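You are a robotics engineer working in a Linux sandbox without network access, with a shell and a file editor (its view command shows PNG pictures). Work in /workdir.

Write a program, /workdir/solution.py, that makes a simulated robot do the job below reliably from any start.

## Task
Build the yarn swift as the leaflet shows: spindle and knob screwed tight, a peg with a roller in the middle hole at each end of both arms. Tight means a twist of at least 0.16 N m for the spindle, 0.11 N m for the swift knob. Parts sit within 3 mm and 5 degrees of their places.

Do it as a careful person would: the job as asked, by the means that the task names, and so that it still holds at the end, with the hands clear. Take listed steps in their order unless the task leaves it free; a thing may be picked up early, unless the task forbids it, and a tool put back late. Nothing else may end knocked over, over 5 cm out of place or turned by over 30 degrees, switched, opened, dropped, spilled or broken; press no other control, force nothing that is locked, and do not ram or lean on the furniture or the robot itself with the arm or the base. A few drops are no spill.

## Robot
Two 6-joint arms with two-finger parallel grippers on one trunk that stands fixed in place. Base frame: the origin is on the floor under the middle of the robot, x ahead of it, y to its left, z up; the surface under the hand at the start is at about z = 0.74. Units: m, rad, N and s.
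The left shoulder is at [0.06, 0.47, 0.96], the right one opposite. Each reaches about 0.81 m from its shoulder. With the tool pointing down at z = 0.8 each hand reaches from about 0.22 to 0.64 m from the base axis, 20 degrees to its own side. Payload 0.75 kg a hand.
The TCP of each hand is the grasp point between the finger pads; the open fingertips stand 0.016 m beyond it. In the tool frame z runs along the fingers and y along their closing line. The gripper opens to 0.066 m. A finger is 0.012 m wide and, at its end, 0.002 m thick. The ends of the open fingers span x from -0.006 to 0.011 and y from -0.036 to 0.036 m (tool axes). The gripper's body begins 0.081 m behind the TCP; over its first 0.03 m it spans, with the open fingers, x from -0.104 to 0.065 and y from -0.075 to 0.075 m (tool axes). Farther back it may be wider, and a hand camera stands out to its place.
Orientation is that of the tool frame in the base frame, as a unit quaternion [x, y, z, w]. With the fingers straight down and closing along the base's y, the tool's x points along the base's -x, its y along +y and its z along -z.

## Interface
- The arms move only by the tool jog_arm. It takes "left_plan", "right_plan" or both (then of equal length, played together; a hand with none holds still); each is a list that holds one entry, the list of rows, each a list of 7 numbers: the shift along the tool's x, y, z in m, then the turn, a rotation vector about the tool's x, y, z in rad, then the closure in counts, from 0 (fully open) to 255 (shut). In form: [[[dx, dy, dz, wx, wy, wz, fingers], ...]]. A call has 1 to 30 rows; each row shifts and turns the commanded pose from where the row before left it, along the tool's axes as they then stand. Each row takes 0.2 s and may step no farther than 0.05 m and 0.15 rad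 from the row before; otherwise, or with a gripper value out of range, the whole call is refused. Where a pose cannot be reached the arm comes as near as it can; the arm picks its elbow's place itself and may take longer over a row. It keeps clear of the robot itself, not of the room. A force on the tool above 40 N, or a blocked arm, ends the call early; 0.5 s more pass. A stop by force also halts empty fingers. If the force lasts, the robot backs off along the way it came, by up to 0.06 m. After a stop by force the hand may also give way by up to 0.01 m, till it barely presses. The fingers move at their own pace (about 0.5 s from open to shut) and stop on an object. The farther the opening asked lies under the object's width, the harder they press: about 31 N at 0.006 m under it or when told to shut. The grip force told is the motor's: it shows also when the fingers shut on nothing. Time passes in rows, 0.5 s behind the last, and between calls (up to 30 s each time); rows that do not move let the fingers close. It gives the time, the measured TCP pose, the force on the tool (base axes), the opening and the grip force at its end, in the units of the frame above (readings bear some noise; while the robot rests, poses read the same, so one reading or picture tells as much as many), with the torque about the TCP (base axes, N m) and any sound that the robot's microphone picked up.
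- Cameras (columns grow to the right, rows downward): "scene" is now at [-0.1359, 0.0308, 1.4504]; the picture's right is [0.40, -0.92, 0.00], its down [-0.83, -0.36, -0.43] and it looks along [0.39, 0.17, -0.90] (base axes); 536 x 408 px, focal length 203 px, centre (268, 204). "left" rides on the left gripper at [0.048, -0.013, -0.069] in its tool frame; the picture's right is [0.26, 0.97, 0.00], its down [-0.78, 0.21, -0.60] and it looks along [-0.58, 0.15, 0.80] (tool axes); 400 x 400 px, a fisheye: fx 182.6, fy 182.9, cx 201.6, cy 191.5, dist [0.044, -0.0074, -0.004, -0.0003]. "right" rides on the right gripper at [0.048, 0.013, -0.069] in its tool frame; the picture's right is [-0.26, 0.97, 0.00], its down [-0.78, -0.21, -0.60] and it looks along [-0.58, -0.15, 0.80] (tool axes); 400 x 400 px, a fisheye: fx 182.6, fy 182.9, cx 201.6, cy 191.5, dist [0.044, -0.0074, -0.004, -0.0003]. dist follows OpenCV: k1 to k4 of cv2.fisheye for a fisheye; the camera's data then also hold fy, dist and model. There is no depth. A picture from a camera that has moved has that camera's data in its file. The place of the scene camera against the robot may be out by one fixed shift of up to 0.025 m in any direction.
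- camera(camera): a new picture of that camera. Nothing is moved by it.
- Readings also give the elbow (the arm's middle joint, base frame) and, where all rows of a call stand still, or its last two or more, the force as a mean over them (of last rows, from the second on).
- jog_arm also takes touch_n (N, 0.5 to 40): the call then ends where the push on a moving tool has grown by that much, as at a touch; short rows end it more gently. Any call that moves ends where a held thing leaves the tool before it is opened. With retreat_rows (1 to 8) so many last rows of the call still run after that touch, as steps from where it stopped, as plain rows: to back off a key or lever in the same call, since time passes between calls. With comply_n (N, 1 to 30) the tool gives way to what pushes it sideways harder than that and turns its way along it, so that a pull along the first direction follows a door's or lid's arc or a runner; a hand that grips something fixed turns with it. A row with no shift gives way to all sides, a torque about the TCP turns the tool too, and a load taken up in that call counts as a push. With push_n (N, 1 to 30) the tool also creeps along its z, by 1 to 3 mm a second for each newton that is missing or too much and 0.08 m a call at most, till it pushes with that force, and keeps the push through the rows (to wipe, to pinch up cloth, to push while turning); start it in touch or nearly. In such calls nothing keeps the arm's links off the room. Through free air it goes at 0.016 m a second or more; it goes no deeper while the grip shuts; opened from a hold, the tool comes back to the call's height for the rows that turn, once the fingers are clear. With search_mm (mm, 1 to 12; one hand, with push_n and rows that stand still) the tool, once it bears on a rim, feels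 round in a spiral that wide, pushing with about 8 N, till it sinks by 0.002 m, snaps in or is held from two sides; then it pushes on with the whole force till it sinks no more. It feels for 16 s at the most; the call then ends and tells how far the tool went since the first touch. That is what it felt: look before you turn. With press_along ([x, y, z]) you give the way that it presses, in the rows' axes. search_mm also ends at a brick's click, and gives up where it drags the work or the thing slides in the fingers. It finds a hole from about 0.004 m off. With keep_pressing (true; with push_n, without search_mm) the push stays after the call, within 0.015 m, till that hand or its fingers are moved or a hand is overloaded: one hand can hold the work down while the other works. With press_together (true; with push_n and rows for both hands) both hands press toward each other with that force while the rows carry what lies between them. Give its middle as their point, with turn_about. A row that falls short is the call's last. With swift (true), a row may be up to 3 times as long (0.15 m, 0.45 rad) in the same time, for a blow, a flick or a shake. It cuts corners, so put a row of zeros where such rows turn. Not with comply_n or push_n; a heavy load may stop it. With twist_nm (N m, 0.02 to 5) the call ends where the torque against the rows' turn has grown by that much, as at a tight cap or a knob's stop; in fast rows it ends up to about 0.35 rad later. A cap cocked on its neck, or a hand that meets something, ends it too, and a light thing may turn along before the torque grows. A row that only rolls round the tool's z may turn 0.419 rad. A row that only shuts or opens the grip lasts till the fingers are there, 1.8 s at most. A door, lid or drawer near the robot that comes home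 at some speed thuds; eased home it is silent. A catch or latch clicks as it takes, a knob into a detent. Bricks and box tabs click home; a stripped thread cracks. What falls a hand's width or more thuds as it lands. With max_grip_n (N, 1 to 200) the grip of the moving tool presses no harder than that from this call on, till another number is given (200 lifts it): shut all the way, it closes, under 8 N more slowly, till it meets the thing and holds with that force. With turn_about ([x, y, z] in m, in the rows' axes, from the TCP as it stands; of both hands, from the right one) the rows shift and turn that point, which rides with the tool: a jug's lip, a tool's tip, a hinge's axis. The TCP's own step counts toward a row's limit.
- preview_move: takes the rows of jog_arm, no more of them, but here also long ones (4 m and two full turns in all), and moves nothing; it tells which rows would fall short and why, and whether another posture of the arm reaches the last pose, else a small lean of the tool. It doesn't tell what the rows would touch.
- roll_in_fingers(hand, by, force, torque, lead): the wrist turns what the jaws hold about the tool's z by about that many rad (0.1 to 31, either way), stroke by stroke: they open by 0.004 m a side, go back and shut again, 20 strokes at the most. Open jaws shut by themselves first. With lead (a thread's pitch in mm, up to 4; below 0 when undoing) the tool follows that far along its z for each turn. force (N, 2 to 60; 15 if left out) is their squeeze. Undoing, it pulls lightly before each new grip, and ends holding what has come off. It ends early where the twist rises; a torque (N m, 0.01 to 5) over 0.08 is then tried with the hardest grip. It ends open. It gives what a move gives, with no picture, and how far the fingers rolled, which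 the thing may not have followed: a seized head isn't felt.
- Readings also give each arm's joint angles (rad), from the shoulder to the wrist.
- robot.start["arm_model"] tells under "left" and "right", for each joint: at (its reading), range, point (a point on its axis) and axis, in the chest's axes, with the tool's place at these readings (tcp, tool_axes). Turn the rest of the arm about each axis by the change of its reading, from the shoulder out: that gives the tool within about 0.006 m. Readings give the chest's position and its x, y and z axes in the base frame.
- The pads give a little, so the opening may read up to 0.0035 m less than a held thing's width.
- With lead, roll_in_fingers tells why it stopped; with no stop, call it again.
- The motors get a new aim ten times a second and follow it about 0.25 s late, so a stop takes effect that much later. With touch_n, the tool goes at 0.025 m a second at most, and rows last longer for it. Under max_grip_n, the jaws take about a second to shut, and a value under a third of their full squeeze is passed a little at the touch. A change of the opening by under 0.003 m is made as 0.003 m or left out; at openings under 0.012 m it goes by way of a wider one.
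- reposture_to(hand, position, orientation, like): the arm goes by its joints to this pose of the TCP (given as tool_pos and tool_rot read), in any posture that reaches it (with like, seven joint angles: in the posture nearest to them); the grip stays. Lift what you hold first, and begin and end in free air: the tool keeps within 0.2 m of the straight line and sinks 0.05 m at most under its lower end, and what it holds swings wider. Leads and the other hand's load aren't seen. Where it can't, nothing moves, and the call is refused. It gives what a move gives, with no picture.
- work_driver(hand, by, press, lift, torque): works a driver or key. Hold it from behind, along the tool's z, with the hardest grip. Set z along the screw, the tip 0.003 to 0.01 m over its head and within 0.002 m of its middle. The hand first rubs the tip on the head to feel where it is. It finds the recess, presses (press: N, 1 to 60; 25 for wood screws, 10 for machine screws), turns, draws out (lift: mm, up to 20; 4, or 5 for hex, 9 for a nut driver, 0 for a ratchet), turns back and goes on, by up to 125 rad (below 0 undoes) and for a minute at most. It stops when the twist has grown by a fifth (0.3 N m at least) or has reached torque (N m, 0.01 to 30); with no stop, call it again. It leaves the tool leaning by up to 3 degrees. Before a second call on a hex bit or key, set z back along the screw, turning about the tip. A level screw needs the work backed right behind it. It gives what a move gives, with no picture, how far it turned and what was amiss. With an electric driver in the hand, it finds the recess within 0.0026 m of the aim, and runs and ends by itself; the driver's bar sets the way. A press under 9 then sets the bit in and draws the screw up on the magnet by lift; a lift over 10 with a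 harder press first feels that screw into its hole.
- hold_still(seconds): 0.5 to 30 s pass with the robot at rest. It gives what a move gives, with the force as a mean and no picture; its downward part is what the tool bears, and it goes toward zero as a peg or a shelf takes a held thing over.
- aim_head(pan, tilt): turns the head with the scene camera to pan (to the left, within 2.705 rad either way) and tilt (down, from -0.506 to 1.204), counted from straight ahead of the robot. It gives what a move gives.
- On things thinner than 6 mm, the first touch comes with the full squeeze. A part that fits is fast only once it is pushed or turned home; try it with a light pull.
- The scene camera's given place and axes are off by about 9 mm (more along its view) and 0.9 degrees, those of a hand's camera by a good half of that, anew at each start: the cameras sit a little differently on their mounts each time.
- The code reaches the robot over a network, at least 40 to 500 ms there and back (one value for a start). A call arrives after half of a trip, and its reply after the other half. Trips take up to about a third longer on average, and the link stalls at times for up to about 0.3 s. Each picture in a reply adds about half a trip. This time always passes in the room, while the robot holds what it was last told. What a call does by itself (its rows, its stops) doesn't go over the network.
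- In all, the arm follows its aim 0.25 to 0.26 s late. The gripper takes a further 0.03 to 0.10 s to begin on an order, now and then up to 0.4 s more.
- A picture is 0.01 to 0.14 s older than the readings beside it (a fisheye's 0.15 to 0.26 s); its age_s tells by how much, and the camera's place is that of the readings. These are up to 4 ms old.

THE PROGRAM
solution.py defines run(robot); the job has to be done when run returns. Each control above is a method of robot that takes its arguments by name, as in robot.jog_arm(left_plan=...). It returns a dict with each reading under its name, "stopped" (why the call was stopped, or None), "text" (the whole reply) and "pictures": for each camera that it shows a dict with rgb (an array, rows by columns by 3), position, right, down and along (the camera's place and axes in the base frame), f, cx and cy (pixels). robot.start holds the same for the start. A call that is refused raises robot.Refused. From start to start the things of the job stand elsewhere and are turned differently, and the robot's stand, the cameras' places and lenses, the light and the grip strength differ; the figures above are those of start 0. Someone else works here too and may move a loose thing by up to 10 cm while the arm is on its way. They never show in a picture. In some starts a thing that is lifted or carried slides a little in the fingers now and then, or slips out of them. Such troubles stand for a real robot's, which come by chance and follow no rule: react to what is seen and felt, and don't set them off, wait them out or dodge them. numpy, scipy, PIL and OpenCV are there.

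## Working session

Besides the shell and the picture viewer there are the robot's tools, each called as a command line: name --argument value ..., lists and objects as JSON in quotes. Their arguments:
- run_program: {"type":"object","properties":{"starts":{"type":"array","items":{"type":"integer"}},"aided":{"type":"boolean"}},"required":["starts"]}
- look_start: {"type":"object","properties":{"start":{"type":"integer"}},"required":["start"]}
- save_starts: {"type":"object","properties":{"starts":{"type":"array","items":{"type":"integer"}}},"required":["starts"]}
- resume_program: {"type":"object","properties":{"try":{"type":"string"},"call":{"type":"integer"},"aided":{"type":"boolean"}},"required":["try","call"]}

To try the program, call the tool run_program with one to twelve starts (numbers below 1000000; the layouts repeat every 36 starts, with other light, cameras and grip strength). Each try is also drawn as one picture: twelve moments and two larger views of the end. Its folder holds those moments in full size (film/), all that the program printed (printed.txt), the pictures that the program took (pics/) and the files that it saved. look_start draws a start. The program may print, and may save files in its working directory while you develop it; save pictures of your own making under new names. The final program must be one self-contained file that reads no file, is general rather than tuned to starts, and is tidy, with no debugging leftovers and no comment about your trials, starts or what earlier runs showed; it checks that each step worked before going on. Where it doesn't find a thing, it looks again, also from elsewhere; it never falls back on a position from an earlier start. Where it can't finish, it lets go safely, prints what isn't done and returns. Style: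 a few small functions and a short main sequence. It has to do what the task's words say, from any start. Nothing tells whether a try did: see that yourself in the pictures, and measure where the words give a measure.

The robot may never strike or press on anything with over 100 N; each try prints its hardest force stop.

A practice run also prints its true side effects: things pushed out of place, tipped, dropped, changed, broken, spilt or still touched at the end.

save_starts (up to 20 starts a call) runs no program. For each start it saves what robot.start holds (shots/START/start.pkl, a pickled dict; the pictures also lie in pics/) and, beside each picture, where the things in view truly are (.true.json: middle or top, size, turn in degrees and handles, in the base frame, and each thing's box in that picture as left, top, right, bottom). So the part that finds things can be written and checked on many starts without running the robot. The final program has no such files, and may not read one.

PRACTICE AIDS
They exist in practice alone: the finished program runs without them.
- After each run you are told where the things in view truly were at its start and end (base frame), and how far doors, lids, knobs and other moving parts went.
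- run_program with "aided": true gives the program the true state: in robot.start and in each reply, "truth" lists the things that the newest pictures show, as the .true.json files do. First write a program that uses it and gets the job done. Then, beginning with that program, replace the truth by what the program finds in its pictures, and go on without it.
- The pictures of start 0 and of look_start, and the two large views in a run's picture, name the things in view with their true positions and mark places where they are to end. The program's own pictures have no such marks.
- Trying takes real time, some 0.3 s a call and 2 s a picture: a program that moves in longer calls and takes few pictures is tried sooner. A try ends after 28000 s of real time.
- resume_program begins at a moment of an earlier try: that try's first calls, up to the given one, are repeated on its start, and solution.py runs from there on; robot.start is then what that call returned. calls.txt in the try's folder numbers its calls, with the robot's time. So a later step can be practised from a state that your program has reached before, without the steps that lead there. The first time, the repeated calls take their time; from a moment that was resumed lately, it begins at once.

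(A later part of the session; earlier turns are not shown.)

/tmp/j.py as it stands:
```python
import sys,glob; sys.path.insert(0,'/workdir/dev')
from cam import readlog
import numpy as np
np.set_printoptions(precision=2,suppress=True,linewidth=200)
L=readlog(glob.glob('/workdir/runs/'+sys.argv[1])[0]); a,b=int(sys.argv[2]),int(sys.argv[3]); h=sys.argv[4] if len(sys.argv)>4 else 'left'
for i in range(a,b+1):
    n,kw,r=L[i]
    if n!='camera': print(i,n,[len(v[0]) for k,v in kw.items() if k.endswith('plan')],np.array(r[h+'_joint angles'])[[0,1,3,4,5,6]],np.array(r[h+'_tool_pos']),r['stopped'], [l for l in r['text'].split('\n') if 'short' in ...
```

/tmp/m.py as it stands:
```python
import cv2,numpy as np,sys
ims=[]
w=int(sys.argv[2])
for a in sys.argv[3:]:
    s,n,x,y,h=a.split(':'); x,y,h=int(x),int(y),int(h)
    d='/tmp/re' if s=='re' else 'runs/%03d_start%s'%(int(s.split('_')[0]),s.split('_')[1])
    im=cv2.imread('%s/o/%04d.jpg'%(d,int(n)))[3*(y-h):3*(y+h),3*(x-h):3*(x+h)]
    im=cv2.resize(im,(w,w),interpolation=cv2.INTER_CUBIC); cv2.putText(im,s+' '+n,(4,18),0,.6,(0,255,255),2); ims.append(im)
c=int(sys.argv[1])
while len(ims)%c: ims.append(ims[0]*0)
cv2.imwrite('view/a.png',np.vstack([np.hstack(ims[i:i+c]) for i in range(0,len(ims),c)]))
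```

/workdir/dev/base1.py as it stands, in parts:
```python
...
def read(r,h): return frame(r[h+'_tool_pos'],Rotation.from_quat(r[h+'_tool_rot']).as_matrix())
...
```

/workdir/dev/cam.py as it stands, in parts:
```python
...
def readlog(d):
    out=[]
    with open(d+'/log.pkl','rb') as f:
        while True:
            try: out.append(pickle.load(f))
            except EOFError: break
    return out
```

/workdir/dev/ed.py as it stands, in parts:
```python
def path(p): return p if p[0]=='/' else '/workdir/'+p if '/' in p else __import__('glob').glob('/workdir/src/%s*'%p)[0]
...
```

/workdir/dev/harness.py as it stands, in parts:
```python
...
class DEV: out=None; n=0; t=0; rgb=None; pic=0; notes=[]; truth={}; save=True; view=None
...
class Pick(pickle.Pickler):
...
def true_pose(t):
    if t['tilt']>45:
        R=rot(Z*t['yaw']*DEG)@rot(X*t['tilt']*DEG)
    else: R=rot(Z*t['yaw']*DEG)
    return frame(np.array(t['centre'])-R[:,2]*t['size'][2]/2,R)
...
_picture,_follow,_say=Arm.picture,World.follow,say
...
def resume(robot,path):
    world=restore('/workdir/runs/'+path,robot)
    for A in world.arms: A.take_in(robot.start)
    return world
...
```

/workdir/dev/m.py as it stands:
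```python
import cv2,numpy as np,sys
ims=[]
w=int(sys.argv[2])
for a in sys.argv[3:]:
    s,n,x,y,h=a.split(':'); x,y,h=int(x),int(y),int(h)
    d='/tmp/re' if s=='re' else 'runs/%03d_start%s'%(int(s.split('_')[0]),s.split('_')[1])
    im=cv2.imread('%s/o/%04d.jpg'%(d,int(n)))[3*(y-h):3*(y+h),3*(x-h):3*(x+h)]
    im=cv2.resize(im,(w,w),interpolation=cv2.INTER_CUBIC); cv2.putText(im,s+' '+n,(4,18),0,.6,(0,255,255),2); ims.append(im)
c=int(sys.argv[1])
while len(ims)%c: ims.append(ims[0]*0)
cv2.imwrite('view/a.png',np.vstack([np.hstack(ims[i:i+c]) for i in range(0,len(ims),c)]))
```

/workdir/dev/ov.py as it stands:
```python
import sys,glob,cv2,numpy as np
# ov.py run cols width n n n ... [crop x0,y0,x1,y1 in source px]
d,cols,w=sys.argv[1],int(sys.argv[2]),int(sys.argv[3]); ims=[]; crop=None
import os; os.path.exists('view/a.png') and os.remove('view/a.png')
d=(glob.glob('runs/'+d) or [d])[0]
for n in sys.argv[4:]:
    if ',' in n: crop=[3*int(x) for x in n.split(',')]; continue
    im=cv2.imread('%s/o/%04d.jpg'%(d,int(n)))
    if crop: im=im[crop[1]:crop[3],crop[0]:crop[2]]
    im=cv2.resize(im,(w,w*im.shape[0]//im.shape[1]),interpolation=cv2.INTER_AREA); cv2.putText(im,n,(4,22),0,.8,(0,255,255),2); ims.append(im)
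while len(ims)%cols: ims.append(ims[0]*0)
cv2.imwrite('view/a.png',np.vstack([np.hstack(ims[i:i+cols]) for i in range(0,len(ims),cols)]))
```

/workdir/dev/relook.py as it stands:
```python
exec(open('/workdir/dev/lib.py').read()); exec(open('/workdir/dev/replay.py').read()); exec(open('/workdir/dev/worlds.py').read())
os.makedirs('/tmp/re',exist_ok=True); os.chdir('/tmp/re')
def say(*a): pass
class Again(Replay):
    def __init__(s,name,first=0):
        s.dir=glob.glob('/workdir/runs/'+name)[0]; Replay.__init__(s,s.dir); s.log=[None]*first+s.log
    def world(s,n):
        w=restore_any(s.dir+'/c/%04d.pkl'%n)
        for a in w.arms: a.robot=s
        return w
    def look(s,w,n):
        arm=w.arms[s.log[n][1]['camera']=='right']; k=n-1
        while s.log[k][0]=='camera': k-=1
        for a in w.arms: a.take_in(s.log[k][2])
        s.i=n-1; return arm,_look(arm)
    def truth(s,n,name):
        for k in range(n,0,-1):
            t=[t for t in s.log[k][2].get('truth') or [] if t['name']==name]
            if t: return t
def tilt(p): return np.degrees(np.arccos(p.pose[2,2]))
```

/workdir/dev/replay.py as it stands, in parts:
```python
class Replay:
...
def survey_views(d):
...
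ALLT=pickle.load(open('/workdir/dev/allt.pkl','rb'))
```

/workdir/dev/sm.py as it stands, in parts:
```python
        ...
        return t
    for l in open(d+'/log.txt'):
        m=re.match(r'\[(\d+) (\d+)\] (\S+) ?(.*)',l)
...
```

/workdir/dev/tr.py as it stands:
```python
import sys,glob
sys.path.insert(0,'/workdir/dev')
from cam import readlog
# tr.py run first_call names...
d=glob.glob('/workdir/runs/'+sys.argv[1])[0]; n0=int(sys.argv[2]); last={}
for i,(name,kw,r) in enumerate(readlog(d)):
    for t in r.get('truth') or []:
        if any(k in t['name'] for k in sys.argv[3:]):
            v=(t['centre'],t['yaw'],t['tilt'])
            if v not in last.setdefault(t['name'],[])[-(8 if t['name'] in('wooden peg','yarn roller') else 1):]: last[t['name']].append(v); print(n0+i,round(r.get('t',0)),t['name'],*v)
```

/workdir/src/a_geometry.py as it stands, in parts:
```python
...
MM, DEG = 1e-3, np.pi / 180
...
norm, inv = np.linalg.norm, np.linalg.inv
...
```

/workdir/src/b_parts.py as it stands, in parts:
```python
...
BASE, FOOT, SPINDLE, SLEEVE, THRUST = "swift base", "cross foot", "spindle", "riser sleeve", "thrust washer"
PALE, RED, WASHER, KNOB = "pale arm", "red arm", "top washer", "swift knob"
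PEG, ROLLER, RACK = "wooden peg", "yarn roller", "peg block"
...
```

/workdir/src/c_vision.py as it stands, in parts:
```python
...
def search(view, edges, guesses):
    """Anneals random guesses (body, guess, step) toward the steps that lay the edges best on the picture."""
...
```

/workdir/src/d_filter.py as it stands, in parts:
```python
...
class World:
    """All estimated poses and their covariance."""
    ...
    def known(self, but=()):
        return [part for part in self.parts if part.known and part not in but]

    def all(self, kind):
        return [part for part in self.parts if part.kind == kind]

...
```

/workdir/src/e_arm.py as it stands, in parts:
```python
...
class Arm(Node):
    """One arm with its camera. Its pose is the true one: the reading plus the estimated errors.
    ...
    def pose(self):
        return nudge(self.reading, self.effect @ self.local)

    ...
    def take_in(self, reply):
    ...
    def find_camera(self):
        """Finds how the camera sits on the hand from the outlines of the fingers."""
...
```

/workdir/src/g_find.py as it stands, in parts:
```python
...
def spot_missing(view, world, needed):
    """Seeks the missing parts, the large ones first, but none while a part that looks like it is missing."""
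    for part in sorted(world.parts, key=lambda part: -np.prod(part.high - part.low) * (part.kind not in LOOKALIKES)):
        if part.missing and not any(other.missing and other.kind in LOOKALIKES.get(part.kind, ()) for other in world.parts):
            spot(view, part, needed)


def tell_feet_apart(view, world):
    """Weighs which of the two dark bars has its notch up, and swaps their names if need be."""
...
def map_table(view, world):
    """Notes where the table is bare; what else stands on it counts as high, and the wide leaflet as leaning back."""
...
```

View /workdir/view/a.png

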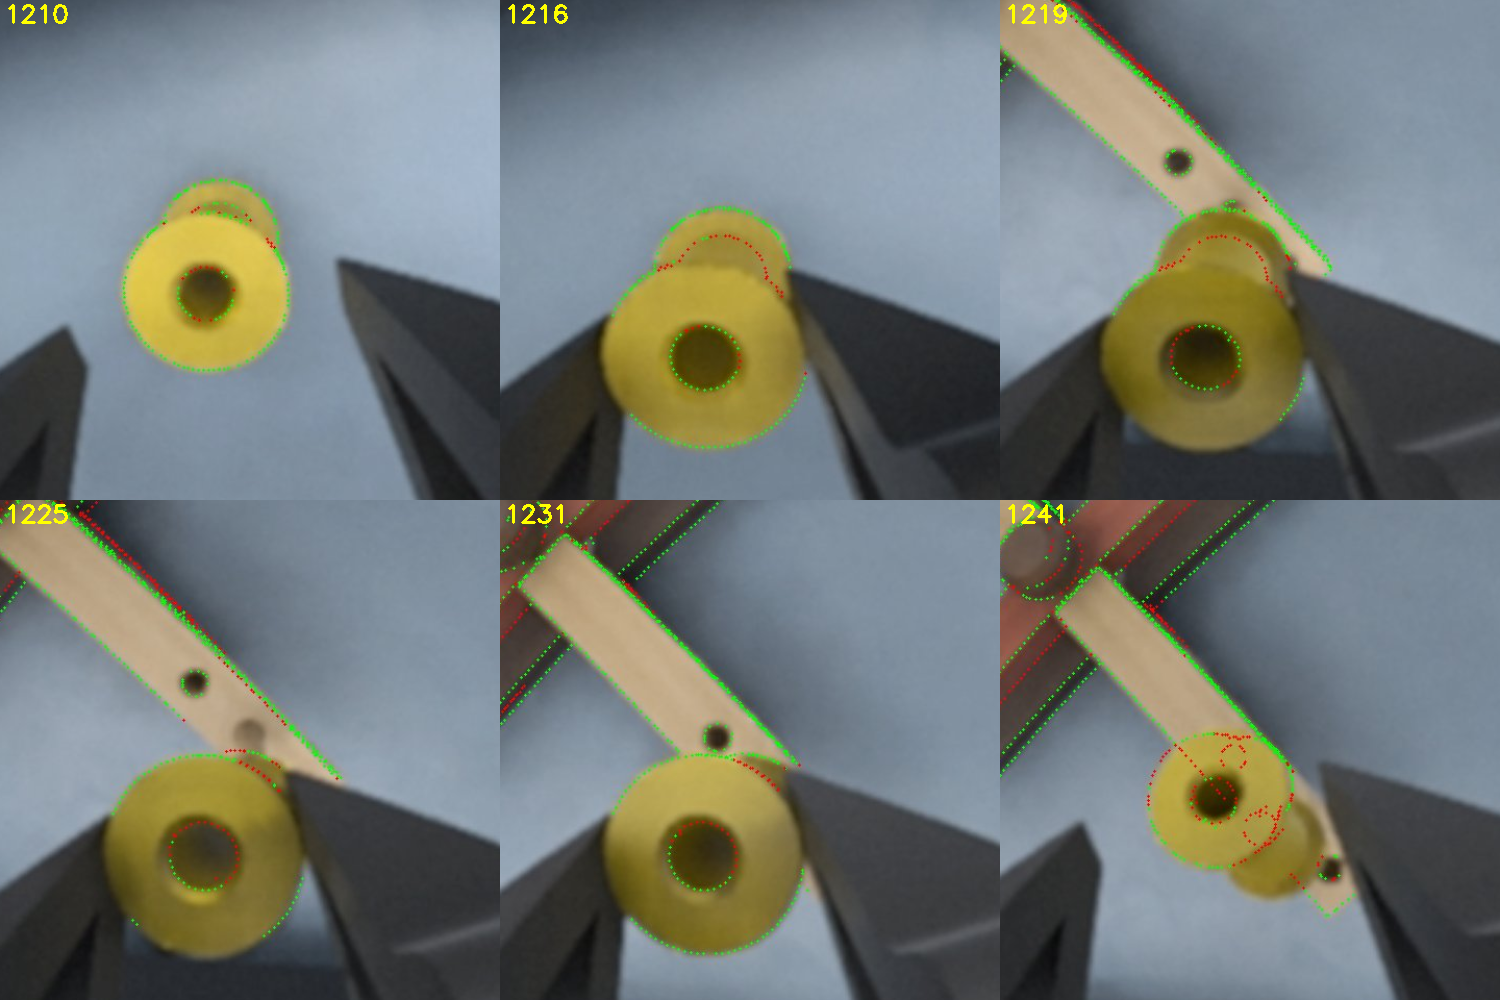

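```bash
cd /workdir && cat > dev/sinks.py <<'E'
import sys,glob,re
# sinks.py RUNGLOB kind
for d in sorted(glob.glob('/workdir/runs/'+sys.argv[1])):
    on=False; out=[]
    for l in open(d+'/log.txt'):
        if ' GRIP ' in l: on=sys.argv[2] in l; g=l.split()[-1]; out=[]
        if not on: continue
        m=re.search(r'sink (\d) (\S+) .*\[(.*)\]',l)
        if m: out.append(('~' if m[1]!='0' else '')+'%.0f'%float(m[2])+('(%.0f)'%float(m[3].split()[2]) if float(m[3].split()[2])>2.5 else ''))
        if 'RETRY' in l: out.append('RETRY')
        if 'SHIFTED' in l: out.append('sh')
        if ('PLACED' in l or 'TROUBLE' in l) and len(out)>2: print(d[-3:],l.split()[0][1:],g,*out,'=>',re.sub(r'\s+',' ',l[l.index('[',2):]) if 'PLACED' in l else 'TROUBLE'); out=[]
E
python3 dev/sinks.py '036*' roller
```

```text
120 1084 29.3 59 50 41 32 24 15 7 -1 => [-0.1 -0.4 -0.6 -0.4 0.7 -0. ] 
120 1137 30.2 67 59 52 44 36 28 19 12 5 0 => [-0.5 0.2 -0.3 -0.4 0.7 -0. ] 
120 1187 29.9 65 56 48 39 30 21 13 5 -2 => [-0.3 0.2 -0.2 0.5 0.3 -0.1] 
120 1237 30.6 63 55 46 37 29 21 11 3 0 => [-0.3 0.2 0.1 -0.5 -0.1 0.2] 
123 1294 30.0 62 54 45 37 29 20 11 3 -3 => [-0. 0.1 -0.7 0.1 0.3 0.1] 
123 1350 28.5 62 59(4) 51 41 32 27 20 10 1 => [-0.1 0.2 -0.2 0.1 -0.2 0. ] 
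123 1400 28.5 sh 62 54 45 37 29 20 11 3 -0 => [-0. -0. -1.2 0. 0.6 0.1] 
123 1459 28.5 sh 64 55 45 35 26 18 8 -0 => [ 0.1 0.1 0.9 -0.8 0.6 -0.4] 
124 1149 29.6 63 54 44 35 27(3) 18 10 3 0 => [ 0. 0.1 -0.2 0.3 0.1 0.1] 
124 1206 28.5 64 55 47(3) 41 34 26 21 11 2 0 => [-0.2 0.2 -0.2 0.3 -0.1 -0. ] 
124 1261 30.4 63(3) 51 40 30 22 13 5 -1 => [-0.3 -0. 0.4 0.1 -0.1 0.1] 
124 1318 29.3 64 55 47 38 30 22 13 5 -0 => [-0.3 -0.3 0.1 -0.9 0.4 -0. ] 
128 1086 29.3 64 52 44 37 28 18 11 4 -1 => [-0.1 -0.1 -0. 0.1 -0.6 -0.1] 
128 1136 29.9 65 58 48 41 29 21 13 5 0 => [-0.5 -0.4 0.8 -0.9 0.2 0.1] 
128 1192 28.7 sh 58 49 42 35 28 21 14 8 2 1 => [-0.1 -0.1 0.1 -0.1 0.7 -0.1] 
128 1241 30.3 sh 65 60(3) 54(4) 51(4) 47(5) 45(6) => TROUBLE
129 1075 28.9 65 56 47 38 30 21 11 1 => [-0. 0.1 -0.3 0.6 -0.3 0.3] 
129 1127 28.9 68 62 55 48 40 32 26 18 10 3 1 => [-0.2 -0.3 -0.1 0.1 0.2 -0.1] 
129 1175 30.0 65(3) 57 48 40 32 24 16 9 1 => [-0.3 0.1 -0.4 -0.1 0.7 -0.1] 
129 1225 30.0 66 58 49 41 33 24 16 7 -0 => [-0.2 0.3 -0.4 0. 0.5 0. ] 
130 1130 30.6 63 54 46 42 33 24 18(3) 11 5 1(3) 1 => [-0.1 0.1 -0.4 0.3 0.3 -0.2] 
130 1179 30.4 64 57 47 36 28 19 9 0 => [-0.2 -0.1 -0.1 -0.7 0.6 -0. ] 
130 1231 30.8 65 56 47 39 30 22 15 7 1 => [-0.6 0.2 0.6 -0.6 -0.1 -0.1] 
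130 1280 30.4 64 53 45 37 29 20 11 3 -0 => [-0.4 0.2 -0.6 0.2 1. -0. ] 
131 1051 30.7 66 56 48 36 28 19 10 -2 => [-0.2 -0.2 -0.9 0. 0.5 0.1] 
131 1104 30.7 63 55 50 49 ~36 27 23 19 17(3) => [-0.1 0. 0.2 0.1 0.6 -0. ] 
131 1154 30.2 63 55 50 41 32 22 14 6 1 => [-0.4 0.1 -0.4 0.5 0.4 0.2] 
131 1205 28.3 sh 65 59(3) 51 43 36 27 18 10 2 0 => [-0.1 0. -0.8 0.4 -0. 0. ] 
```

```bash
cd /workdir && W=150 dev/l 36 127 98 126 | grep -v "CHECK" | sed 's/^\[\([0-9]*\) [0-9]*\]/\1/'; ls runs/036_start127/o | awk '$1>"0098"&&$1<"0130"' | tr '\n' ' '; python3 dev/tr.py 036_start127 0 roller spindle | tail -22
```

```text
98 STEP fit_spindle real 309
98 route spindle 6.492 stop 46 right pitch 90.0
106 at grasp [-2.3 -2.4 7.1]
107 at grasp [0.7 -1.1 5.3]
108 at grasp [2.4 1.5 2.1]
109 GRIP spindle 27.4
113 LINE UP [-36.9 2.4 -4.3] [0. -0.6 0.2]
115 LINE UP [-14.4 3.5 -0.9] [0.1 -0.5 0.3]
116 sink 0 4.985 [-0.9 0.8 0. 0.2 0.2 -0.4] [0.6 -0.3 -0.1]
117 sink 0 0.799 [-1. 0.5 0. 0.1 0.2 -0.2] [-1.2 -1.5 4.6]
122 PLACED spindle [-0.1 10.6 -0.2 -0.2 -0. 1.7]
122 MISSING ['yarn roller']
125 MISSING ['yarn roller']
0102.jpg 0105.jpg 0111.jpg 0113.jpg 0115.jpg 0122.jpg 0125.jpg 0127.jpg 0129.jpg 0 0 yarn roller [0.442, -0.112, 0.765] -86.0 0
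0 0 yarn roller [0.349, -0.175, 0.765] -84.0 0
0 0 yarn roller [0.447, -0.207, 0.765] 113.0 0
0 0 spindle [0.498, -0.086, 0.751] -14.0 98
109 242 spindle [0.498, -0.086, 0.751] -16.0 98
110 245 spindle [0.496, -0.087, 0.782] -15.0 99
112 250 yarn roller [0.448, -0.206, 0.765] 113.0 0
112 250 spindle [0.447, -0.265, 0.794] 3.0 90
113 0 spindle [0.447, -0.265, 0.793] 2.0 89
114 253 yarn roller [0.449, -0.209, 0.769] 116.0 21
114 253 spindle [0.449, -0.267, 0.779] -37.0 69
115 0 yarn roller [0.449, -0.208, 0.769] 116.0 21
115 0 spindle [0.449, -0.267, 0.778] -37.0 69
116 256 yarn roller [0.449, -0.193, 0.765] 113.0 0
116 256 spindle [0.444, -0.265, 0.769] -37.0 69
117 257 spindle [0.444, -0.266, 0.765] -36.0 69
120 261 yarn roller [0.472, -0.13, 0.755] 155.0 89
120 261 spindle [0.445, -0.253, 0.751] 18.0 98
121 263 yarn roller [0.293, -0.016, 0.765] -77.0 0
121 263 yarn roller [0.442, -0.112, 0.765] -86.0 0
121 263 yarn roller [0.349, -0.175, 0.765] -84.0 0
121 263 yarn roller [0.472, -0.131, 0.755] 157.0 90
```

```bash
cd /workdir && python3 dev/ov.py 036_start127 3 500 40,20,360,300 102 111 113 115 122 125; W=200 dev/l 36 127 120 135 'approach\|VOTES' | cut -c1-170 | head -20
```

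```text
[122 263] SEEN foot:101/0.97 base:72/0.99 pale:105/0.55 red:71/0.85 spindle:131/0.40 sleeve:26/0.88 washer:31/0.83 knob:78/0.98 block:148/0.93 peg:21/1.00 roller:77/0.88 
[122 263] SEEN foot:102/0.97 base:72/0.96 pale:104/0.45 red:71/0.83 spindle:127/0.49 sleeve:26/0.95 washer:30/0.89 knob:78/0.98 block:147/0.93 peg:21/1.00 roller:77/0.87 
[122 263] SEEN foot:101/0.97 base:72/0.99 pale:104/0.47 red:71/0.82 spindle:126/0.51 sleeve:26/0.93 washer:31/0.83 knob:77/1.00 block:146/0.93 peg:21/1.00 roller:76/0.87 
[122 263] PLACED spindle [-0.1 10.6 -0.2 -0.2 -0. 1.7]
[122 263] MISSING ['yarn roller']
[125 269] SEEN foot:60/1.00 base:99/0.99 spindle:32/0.56 sleeve:27/0.80 thrust:58/1.00 washer:36/0.93 knob:45/0.98 peg:20/1.00 roller:67/0.87 block:187/1.00 peg:20/0.99 r
[125 269] MISSING ['yarn roller']
[127 274] SEEN foot:144/0.99 base:134/0.98 pale:87/0.80 red:64/0.88 spindle:35/0.58 thrust:49/1.00 knob:44/1.00 peg:19/0.99 roller:83/0.95 block:218/0.93 peg:20/1.00 roll
[127 274] MISSING ['yarn roller']
[129 276] SEEN foot:169/0.98 base:133/0.99 pale:31/0.86 red:53/0.93 sleeve:46/0.86 thrust:72/1.00 roller:87/0.91 block:116/0.97 roller:101/0.89 roller:80/0.85 roller:75/0
[129 276] MISSING ['yarn roller']
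[131 281] SEEN foot:114/0.96 base:74/0.94 sleeve:48/0.87 peg:17/1.00 block:243/0.92 peg:17/1.00 peg:26/1.00 roller:66/0.91 peg:19/0.99
[131 281] MISSING ['yarn roller']
[133 286] SEEN foot:104/0.97 base:106/0.97 pale:29/0.96 red:40/0.89 spindle:30/0.63 thrust:40/1.00 washer:40/1.00 knob:33/1.00 peg:11/0.97 roller:70/0.91 block:154/0.59 p
[133 286] MISSING ['yarn roller']
[135 291] SEEN base:12/0.96 spindle:24/0.56 sleeve:20/1.00 thrust:14/0.97 knob:41/1.00 peg:21/1.00 roller:96/0.91 block:154/1.00 peg:21/1.00 roller:98/0.87 peg:21/1.00 ro
[135 291] MISSING ['yarn roller']
```

View /workdir/view/a.png

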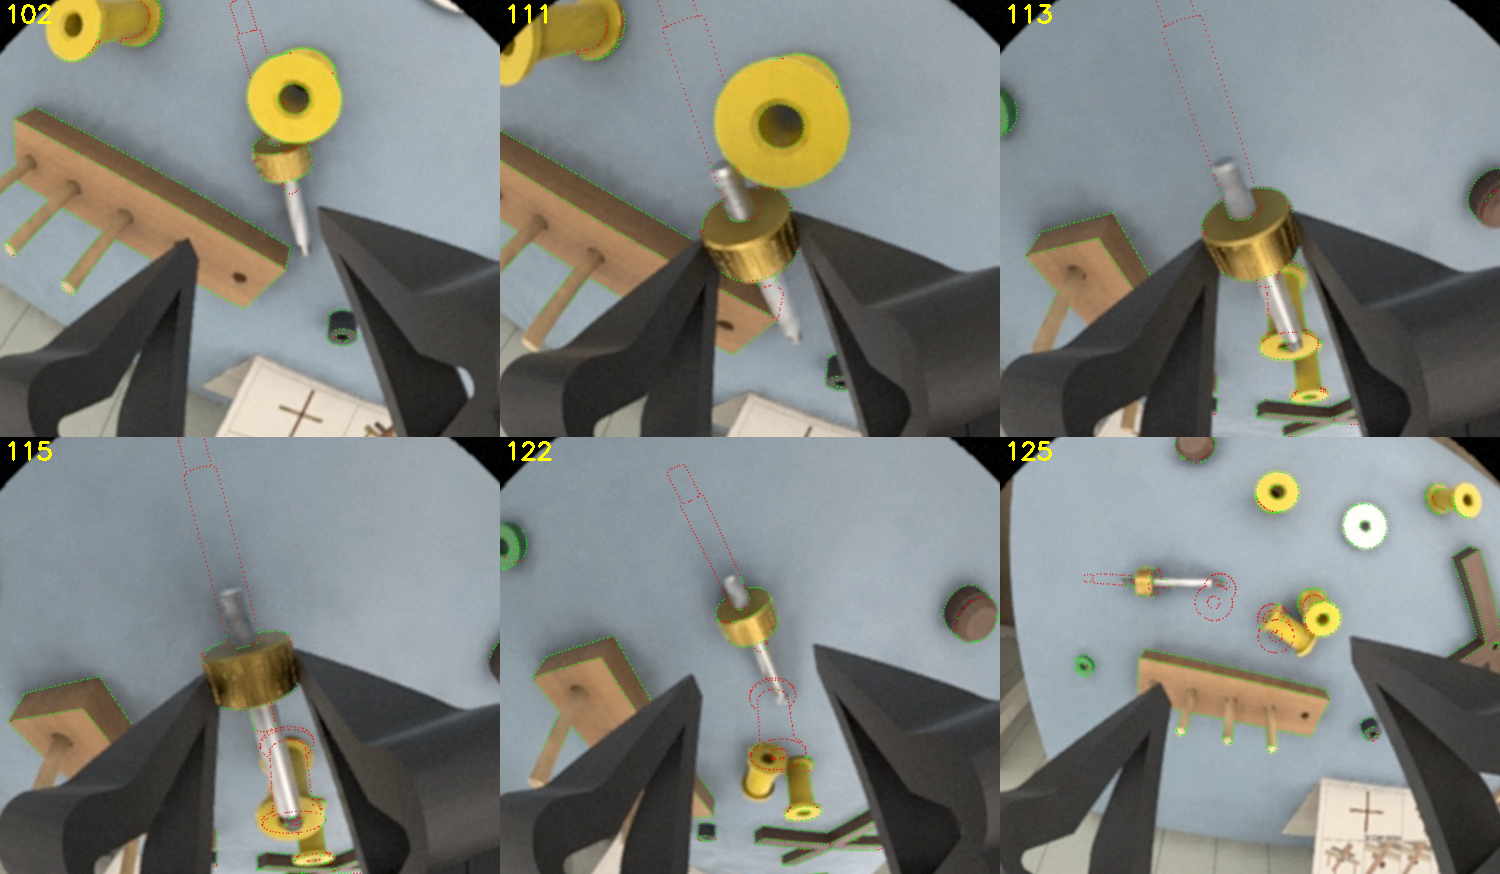

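```bash
cd /workdir && for s in 125 126 129; do echo == $s; grep "SPOT" runs/036_start$s/log.txt | grep "spindle\|peg\|roller" | cut -c1-130 | sed 's/  */ /g; s/SPOT //' | awk 'NR<=26' | grep -v "roller.*True" ; done; python3 dev/tr.py 036_start129 0 spindle roller | head -5;  python3 dev/tr.py 036_start125 0 spindle peg | head -5; python3 dev/tr.py 036_start126 0 spindle peg | head -5; ls runs/036_start126/o | head -24 | tr '\n' ' '
```

```text
== 125
[27 60] peg block [0.3, 0.29, 0.28] 138.0 0.647 [230. 368. 751.] [0.83, 0.75] True
[57 149] spindle [0.34, 0.32, 0.31] 27.692 0.906 [481. 11. 751.] [0.86, 0.9] True
[80 209] peg block [0.76, 0.74, 0.59] 214.249 0.875 [ 559. -136. 751.] [1.0, 0.89] True
[80 209] wooden peg [] 17.643 1.0 [ 556. -181. 787.] None <<run_path>.Part object at 0x7f9bcfb93110>
[80 209] wooden peg [] 13.698 1.0 [562. -91. 787.] None <<run_path>.Part object at 0x7f9bcfb93110>
[80 209] wooden peg [] 17.138 1.0 [ 554. -226. 787.] None <<run_path>.Part object at 0x7f9bcfb93110>
[82 215] wooden peg [] 8.018 0.927 [ 559. -136. 787.] None <<run_path>.Part object at 0x7f9bcfb93110>
== 126
[38 90] peg block [0.31, 0.3, 0.3] 117.584 0.735 [ 571. -196. 751.] [0.8, 0.88] True
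[38 90] wooden peg [] 20.83 1.0 [ 552. -253. 786.] None <<run_path>.Part object at 0x7f53ab18f110>
[38 90] wooden peg [] 19.233 1.0 [ 566. -210. 786.] None <<run_path>.Part object at 0x7f53ab18f110>
[38 90] wooden peg [] 17.411 1.0 [ 581. -168. 787.] None <<run_path>.Part object at 0x7f53ab18f110>
[42 103] wooden peg [] 19.059 0.754 [ 598. -124. 786.] None <<run_path>.Part object at 0x7f53ab18f110>
== 129
[29 61] peg block [0.45, 0.45, 0.44] 114.977 0.928 [553. -26. 751.] [0.91, 1.0] True
[31 66] wooden peg [] 12.098 0.999 [559. -67. 786.] None <<run_path>.Part object at 0x7f89f198f110>
[31 66] wooden peg [] 9.486 1.0 [556. -23. 786.] None <<run_path>.Part object at 0x7f89f198f110>
[31 66] wooden peg [] 9.29 1.0 [553. 22. 786.] None <<run_path>.Part object at 0x7f89f198f110>
[31 66] wooden peg [] 22.022 0.864 [ 562. -113. 786.] None <<run_path>.Part object at 0x7f89f198f110>
[33 72] yarn roller [0.45, 0.42] 74.873 0.942 [292. 127. 765.] [0.61, 0.97] False
[33 72] yarn roller [0.45, 0.04] 74.873 0.942 [292. 127. 765.] [0.61, 0.97] False
[33 72] yarn roller [0.45, 0.04] 74.873 0.942 [292. 127. 765.] [0.61, 0.97] False
[36 82] yarn roller [0.3, 0.09] 109.823 0.911 [302. 133. 765.] [0.64, 0.98] False
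[36 82] yarn roller [0.3, 0.09] 109.823 0.912 [302. 133. 765.] [0.65, 0.98] False
[119 268] spindle [0.01, 0.01, 0.01] 21.654 0.854 [563. 79. 797.] None <<run_path>.Part object at 0x7f89f198f110>
0 0 yarn roller [0.312, 0.134, 0.765] -125.0 0
0 0 yarn roller [0.366, 0.01, 0.765] -79.0 0
0 0 yarn roller [0.264, -0.071, 0.765] -103.0 0
0 0 yarn roller [0.362, -0.11, 0.765] -75.0 0
0 0 spindle [0.571, 0.079, 0.796] -85.0 0
0 0 wooden peg [0.562, -0.09, 0.786] -94.0 0
0 0 wooden peg [0.559, -0.135, 0.786] -94.0 0
0 0 wooden peg [0.556, -0.18, 0.786] -94.0 0
0 0 wooden peg [0.553, -0.225, 0.786] -94.0 0
0 0 spindle [0.483, 0.008, 0.751] 139.0 98
0 0 wooden peg [0.601, -0.118, 0.786] -108.0 0
0 0 wooden peg [0.587, -0.161, 0.786] -108.0 0
0 0 wooden peg [0.573, -0.203, 0.786] -108.0 0
0 0 wooden peg [0.559, -0.246, 0.786] -108.0 0
0 0 spindle [0.615, -0.075, 0.796] -108.0 0
0002.jpg 0004.jpg 0006.jpg 0009.jpg 0011.jpg 0013.jpg 0017.jpg 0019.jpg 0021.jpg 0023.jpg 0025.jpg 0027.jpg 0029.jpg 0031.jpg 0033.jpg 0036.jpg 0038.jpg 0040.jpg 0042.jpg 0044.jpg 0046.jpg 0048.jpg 0050.jpg 0052.jpg 
```

```bash
cd /workdir && python3 dev/m.py 3 520 36_125:27:200:160:160 36_125:42:200:160:160 36_126:42:200:160:160 36_126:44:200:160:160 36_129:31:200:160:160 36_129:33:200:160:160
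```

```text
(no output)
```

View /workdir/view/a.png

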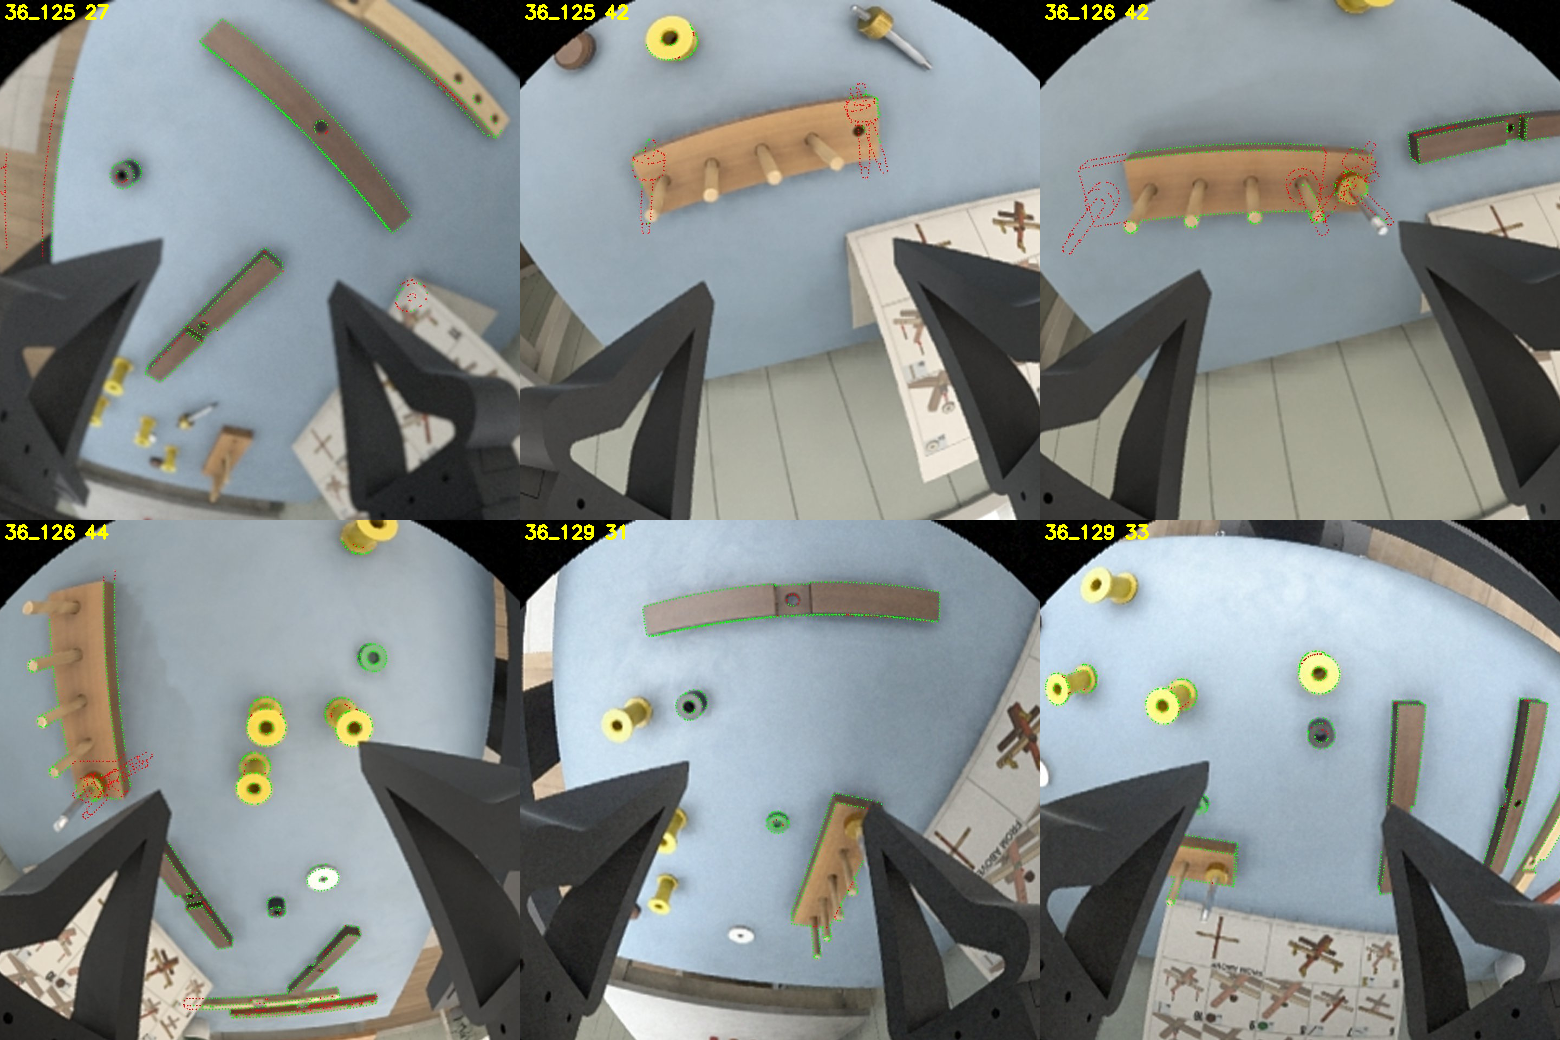

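```bash
cd /workdir && python3 dev/m.py 2 600 36_121:42:200:160:160 36_122:42:200:160:160; cat /tmp/both.sh; cat dev/worlds.py dev/replay.py dev/lib.py; ls /tmp/*.py | tr '\n' ' '
```

```text
(python3 /tmp/t.py 108 109 110 111 112 113 > /tmp/o1 2>&1 & python3 /tmp/t.py 114 115 116 117 118 119 > /tmp/o2 2>&1; wait); cat /tmp/o1 /tmp/o2 | cut -c1-420
def truth_world(s):
    global start_number
    r=Replay('/workdir/runs/030_start108'); world=World(); L,R=Arm(world,r,'left'),Arm(world,r,'right')
    start_number=lambda:s; from_truth(world); return world
def get_world(s):
    if s<12 and s not in(0,): return restore_any('/tmp/w%d.pkl'%(108+s))
    return truth_world(s)
def restore_any(path):
    u=Unpick(open(path,'rb')); u.robot=None; return u.load()
class Replay:
    def __init__(s,d):
        s.log=readlog(d); s.start=s.log[0][2]; s.i=0
    def reply(s,i):
        r=dict(s.log[i][2])
        if s.log[i][0]=='camera':
            c=s.log[i][1]['camera']; p=dict(r['pictures'][c]); p['rgb']=DEV.rgb=cv2.imdecode(p['rgb'],1); r['pictures']={c:p}; DEV.pic=i
        DEV.n=i
        return r
    def camera(s,camera):
        s.i=next(i for i in range(s.i+1,len(s.log)) if s.log[i][0]=='camera' and s.log[i][1]['camera']==camera); return s.reply(s.i)
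    def jog_arm(s,**kw):
        return s.reply(next(i for i in range(s.i+1,len(s.log)) if s.log[i][0]=='camera')-1)
def survey_views(d):
    r=Replay(d); world=World(); L,R=Arm(world,r,'left'),Arm(world,r,'right')
    for A in (R,L): A.find_camera()
    def views():
        for i in range(r.i+1,len(r.log)):
            n,kw,rep=r.log[i]
            if n=='camera' and kw['camera']!='scene':
                A=L if kw['camera']=='left' else R
                for B in (L,R): B.take_in(r.log[i-1][2])
                yield i,A
    return world,views()
ALLT=pickle.load(open('/workdir/dev/allt.pkl','rb'))
import os; os.environ['OPENBLAS_NUM_THREADS']='1'
import glob,sys
sys.path.insert(0,'/workdir/dev')
from cam import readlog
for f in sorted(glob.glob('/workdir/src/*.py'))+['/workdir/dev/harness.py']: exec(compile(open(f).read(),f,'exec'))
os.path.exists('/workdir/view/a.png') and os.remove('/workdir/view/a.png')
/tmp/a.py /tmp/j.py /tmp/m.py /tmp/mm.py /tmp/sh.py /tmp/t.py /tmp/u.py /tmp/x.py /tmp/x2.py 
```

View /workdir/view/a.png

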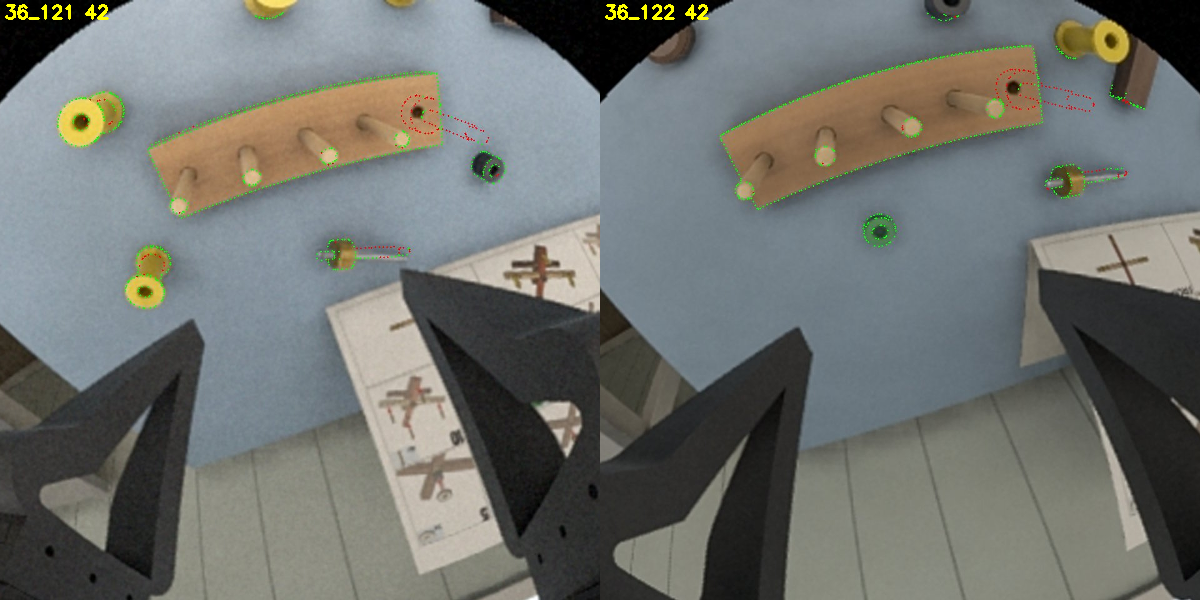

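```bash
cd /workdir && cp /tmp/t.py dev/finder.py; cp /tmp/u.py dev/dry.py; cp /tmp/j.py dev/joints.py; cat /tmp/t.py; cat > /tmp/r.py <<'E'
import sys,glob; sys.path.insert(0,'/workdir/dev')
from cam import readlog
import numpy as np
for d in sorted(glob.glob('/workdir/runs/03[26]*')):
    L=readlog(d); names=set(); first=None; worst=0
    for n,kw,r in L:
        T=r.get('truth') or []
        names|={t['name'] for t in T}
        P=np.array([t['centre'] for t in T if t['name']=='wooden peg' and abs(t['centre'][2]-.786)<.002])
        if len(P)==4 and first is None: first=P
        if len(P)>=2 and first is not None: worst=max(worst,np.linalg.norm(P[:,None]-first,axis=2).min(1).min())
    print(d[-8:],round(worst,4),end='; ')
print(names)
E
python3 /tmp/r.py; ls runs/036_start121 runs/036_start121/film | head -30 | tr '\n' ' '
```

```text
exec(open('/workdir/dev/lib.py').read()); exec(open('/workdir/dev/replay.py').read())
DEV.save=bool(os.environ.get('S')); os.chdir('/tmp')
OUT=[]
def say(*a):
    if a[0]=='VOTES': V.append(sum(a[1]))
    if a[0]=='SPOT': OUT.append((DEV.n,)+a[1:])
short=lambda k: k.split()[0] if k in(PALE,RED,THRUST) else k.split()[-1]
for s in map(int,sys.argv[1:]):
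    world,views=survey_views('/workdir/runs/030_start%d'%s); OUT.clear(); V=[]; t0=time.process_time()
    for i,A in views:
        A.look()
        spot_missing(A.view,world,.7); tell_feet_apart(A.view,world); i<53 and map_table(A.view,world)
    E={}
    for p in world.known():
        ts=[p.centre-t['centre'] for t in ALLT[s%36] if t['name']==p.kind]
        if ts: E[p]=min(ts,key=norm)/MM
    m=np.median(list(E.values()),0)
    print('==',s,'cpu %.0f'%(time.process_time()-t0),'missing',[p.kind for p in world.parts if p.missing],'offset',m,'odd',[(p.kind,e.round()) for p,e in E.items() if norm(e-m)>12],'knob',(world.all(KNOB)[0].centre[:2]/MM).round())
    print('   ',V[:16:3])
    h=Relief(world).widened[0]; im=cv2.applyColorMap((np.sqrt((h-TABLE).clip(0,.3)/.3)*255).astype(np.uint8),cv2.COLORMAP_JET); im=np.ascontiguousarray(im.transpose(1,0,2)[::-1,::-1][:450,50:900]); cv2.putText(im,str(s),(4,30),0,1,(255,255,255),2); cv2.imwrite('/tmp/m%d.png'%s,im)
    with open('/tmp/w%d.pkl'%s,'wb') as f:
        for A in world.arms: A.robot=None
        Pick(f,1).dump(world)
2_start0 0.0032; 2_start1 0.0022; 2_start7 0.0032; 2_start9 0.002; start120 0.001; start121 0; start122 0; start123 0.005; start124 0.0014; start125 0; start126 0; start127 0; start128 0.0022; start129 0.0022; start130 0.002; start131 0.0041; {'spindle', 'cross foot', 'swift knob', 'yarn roller', 'thrust washer', 'pale arm', 'peg block', 'swift base', 'yarn swift leaflet', 'wooden peg', 'red arm', 'top washer', 'riser sleeve'}
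runs/036_start121: c calls.txt film film.png log.pkl log.txt o pics printed.txt solution.py  runs/036_start121/film: 00_0s.png 01_21s.png 02_39s.png 03_61s.png 04_79s.png 05_94s.png 06_111s.png 07_126s.png 08_148s.png 09_175s.png 10_196s.png 11_211s.png 
```

```bash
cd /workdir && python3 dev/tr.py 036_start123 0 block leaflet | head -20; python3 - <<'E'
import sys; sys.path.insert(0,'/workdir/dev')
from cam import readlog
for s in (121,123):
  L=readlog('/workdir/runs/036_start%d'%s); seen=set()
  for n,kw,r in L:
    for t in r.get('truth') or []:
        if t['name'] in('peg block','yarn swift leaflet') and t['name'] not in seen: seen.add(t['name']); print(s,n,kw.get('camera'),t)
E
```

```text
673 0 peg block [0.509, -0.211, 0.751] -97.0 0
987 0 yarn swift leaflet [0.784, 0.149, 0.873] -90.0 0
1002 0 peg block [0.507, -0.213, 0.751] -96.0 0
1072 0 peg block [0.505, -0.215, 0.751] -96.0 0
1161 0 peg block [0.504, -0.217, 0.751] -96.0 0
1221 1870 peg block [0.503, -0.218, 0.751] -97.0 0
123 camera scene {'name': 'peg block', 'centre': [0.509, -0.211, 0.751], 'size': [0.22, 0.06, 0.022], 'yaw': -97.0, 'tilt': 0, 'foot_top_z': [0.74, 0.762]}
123 camera scene {'name': 'yarn swift leaflet', 'centre': [0.784, 0.149, 0.873], 'size': [0.42, 0.193, 0.265], 'yaw': -90.0, 'tilt': 0, 'foot_top_z': [0.74, 1.005]}
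```

View /workdir/runs/036_start121/film.png

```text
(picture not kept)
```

```bash
cd /workdir && mkdir -p old/ctx6 && cp src/*.py old/ctx6/ && cat > dev/finder.py <<'E'
exec(open('/workdir/dev/relook.py').read())
DEV.save=bool(os.environ.get('S'))
OUT=[]
def say(*a):
    if a[0]=='VOTES': V.append(sum(a[1]))
    if a[0]=='SPOT': OUT.append((DEV.n,)+a[1:])
short=lambda k: k.split()[0] if k in(PALE,RED,THRUST) else k.split()[-1]
def views_of(s):
    if s<120: return survey_views('/workdir/runs/030_start%d'%s)
    r=Replay(sorted(glob.glob('/workdir/runs/*_start%d'%s))[0]); world=World(); L,R=Arm(world,r,'left'),Arm(world,r,'right')
    for A in (L,R): A.find_camera()
    def views():
        for i in range(r.i+1,45):
            n,kw,rep=r.log[i]
            if n=='camera' and kw['camera']!='scene':
                for B in (L,R): B.take_in(r.log[i-1][2])
                yield i,(L if kw['camera']=='left' else R)
    return world,views()
for s in map(int,sys.argv[1:]):
    world,views=views_of(s); OUT.clear(); V=[]; t0=time.process_time(); Q=[]
    for i,A in views:
        view=_picture(A); DEV.notes=[]; _follow(world,view)
        spot_missing(view,world,.7); tell_feet_apart(view,world); i<53 and map_table(view,world)
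        sp=world.all(SPINDLE)[0]
        if sp.known and sp.shown>20: Q.append('%.2f'%sp.found)
    E={}
    for p in world.known():
        ts=[p.centre-t['centre'] for t in ALLT[s%36] if t['name']==p.kind]
        if ts and (len(ts)==4 or p.kind not in(PEG,ROLLER)): E[p]=min(ts,key=norm)/MM
    m=np.median(list(E.values()),0); sp=world.all(SPINDLE)[0]
    t=[t for t in ALLT[s%36] if t['name']==SPINDLE]
    ang='%.0f'%np.degrees(np.arccos(np.clip(true_pose(t[0])[:3,2]@sp.pose[:3,2],-1,1))) if t and sp.known else '-'
    false=[(o[0],short(o[1])) for o in OUT if o[-1] and min(norm(p.centre/MM-o[5]) for p in world.parts if p.kind==o[1] or {p.kind,o[1]}=={BASE,FOOT})>35]
    print('==',s,'cpu %.0f'%(time.process_time()-t0),'missing',*[short(p.kind) for p in world.parts if p.missing],'| odd',*[(short(p.kind),e.round()) for p,e in E.items() if norm(e-m)>12],'| false',*false,'| votes',V[-1],'| spindle',ang,*Q[:7],flush=True)
    if os.environ.get('K'):
        for o in OUT:
            if os.environ['K'] in o[1]: print('   ',o[0],o[2],'%.0f %.2f'%o[3:5],o[5],o[6],bool(o[7]))
    pickle.dump([o[:-1]+(bool(o[-1]),) for o in OUT],open('/tmp/out%d.pkl'%s,'wb'))
    with open('/workdir/dev/w/%d.pkl'%(s%36),'wb') as f:
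        for A in world.arms: A.robot=None
        Pick(f,1).dump(world)
E
mkdir -p dev/w; cat > dev/both.sh <<'E'
# both.sh script args...: runs a script on two cores
s=$1; shift; a=(); b=(); i=0; for x in "$@"; do if ((i++ < $#/2)); then a+=($x); else b+=($x); fi; done
(python3 /workdir/dev/$s.py "${a[@]}" > /tmp/o1 2>&1 & python3 /workdir/dev/$s.py "${b[@]}" > /tmp/o2 2>&1; wait); cat /tmp/o1 /tmp/o2 | cut -c1-${W:-300}
E
time bash dev/both.sh finder $(seq 108 131)
```

```text
== 108 cpu 22 missing knob | odd | false | votes 210 | spindle 7 0.86 0.87 0.81
== 109 cpu 32 missing | odd | false | votes 208 | spindle 156 0.85 0.75 0.59 0.48
== 110 cpu 30 missing | odd | false | votes 139 | spindle 163 0.98
== 111 cpu 29 missing | odd | false | votes 194 | spindle 10 0.98 0.98 0.95 0.91
== 112 cpu 23 missing | odd | false | votes 142 | spindle 86 0.76 0.91
== 113 cpu 26 missing | odd | false | votes 260 | spindle 24 0.84 0.57
== 114 cpu 29 missing spindle roller | odd | false | votes 246 | spindle -
== 115 cpu 30 missing | odd | false | votes 321 | spindle 0 0.79 0.96 0.95 0.97 0.97
== 116 cpu 29 missing | odd | false | votes 231 | spindle 161 0.89
== 117 cpu 36 missing | odd | false | votes 282 | spindle 0 0.88 0.89
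== 118 cpu 29 missing | odd | false | votes 251 | spindle 0 0.82 0.89 0.91 0.90 0.86
== 119 cpu 29 missing | odd | false | votes 297 | spindle 0 0.88 0.69 0.70 0.93 0.87
== 120 cpu 24 missing | odd | false (19, 'pale') (19, 'red') | votes 140 | spindle 6 0.85 0.81
== 121 cpu 25 missing | odd | false | votes 123 | spindle 162 0.99 0.93
== 122 cpu 28 missing | odd ('red', array([30.,  5., -0.])) | false (17, 'red') | votes 107 | spindle 164 0.99
== 123 cpu 28 missing | odd | false | votes 225 | spindle 159 0.90 0.97 0.84 0.84
== 124 cpu 26 missing | odd | false (27, 'block') | votes 189 | spindle 85 0.90
== 125 cpu 27 missing spindle peg peg peg peg | odd | false | votes 130 | spindle -
== 126 cpu 30 missing spindle | odd | false | votes 172 | spindle -
== 127 cpu 31 missing | odd ('red', array([ 12., -12.,   0.])) ('spindle', array([-41., -42.,   1.])) | false | votes 231 | spindle 38 0.94 0.68 0.86
== 128 cpu 37 missing red knob | odd ('foot', array([-25.,  -6.,   0.])) ('pale', array([  4., 188.,  -0.])) ('spindle', array([-40.,  15.,  -7.])) | false (21, 'pale') | votes 85 | spindle 71 0.38 0.48
== 129 cpu 23 missing spindle roller roller | odd | false | votes 181 | spindle -
== 130 cpu 24 missing | odd | false | votes 116 | spindle 0
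== 131 cpu 31 missing | odd | false | votes 151 | spindle 8 0.81 0.78
real	6m7.587s
user	11m47.375s
sys	0m5.365s
```

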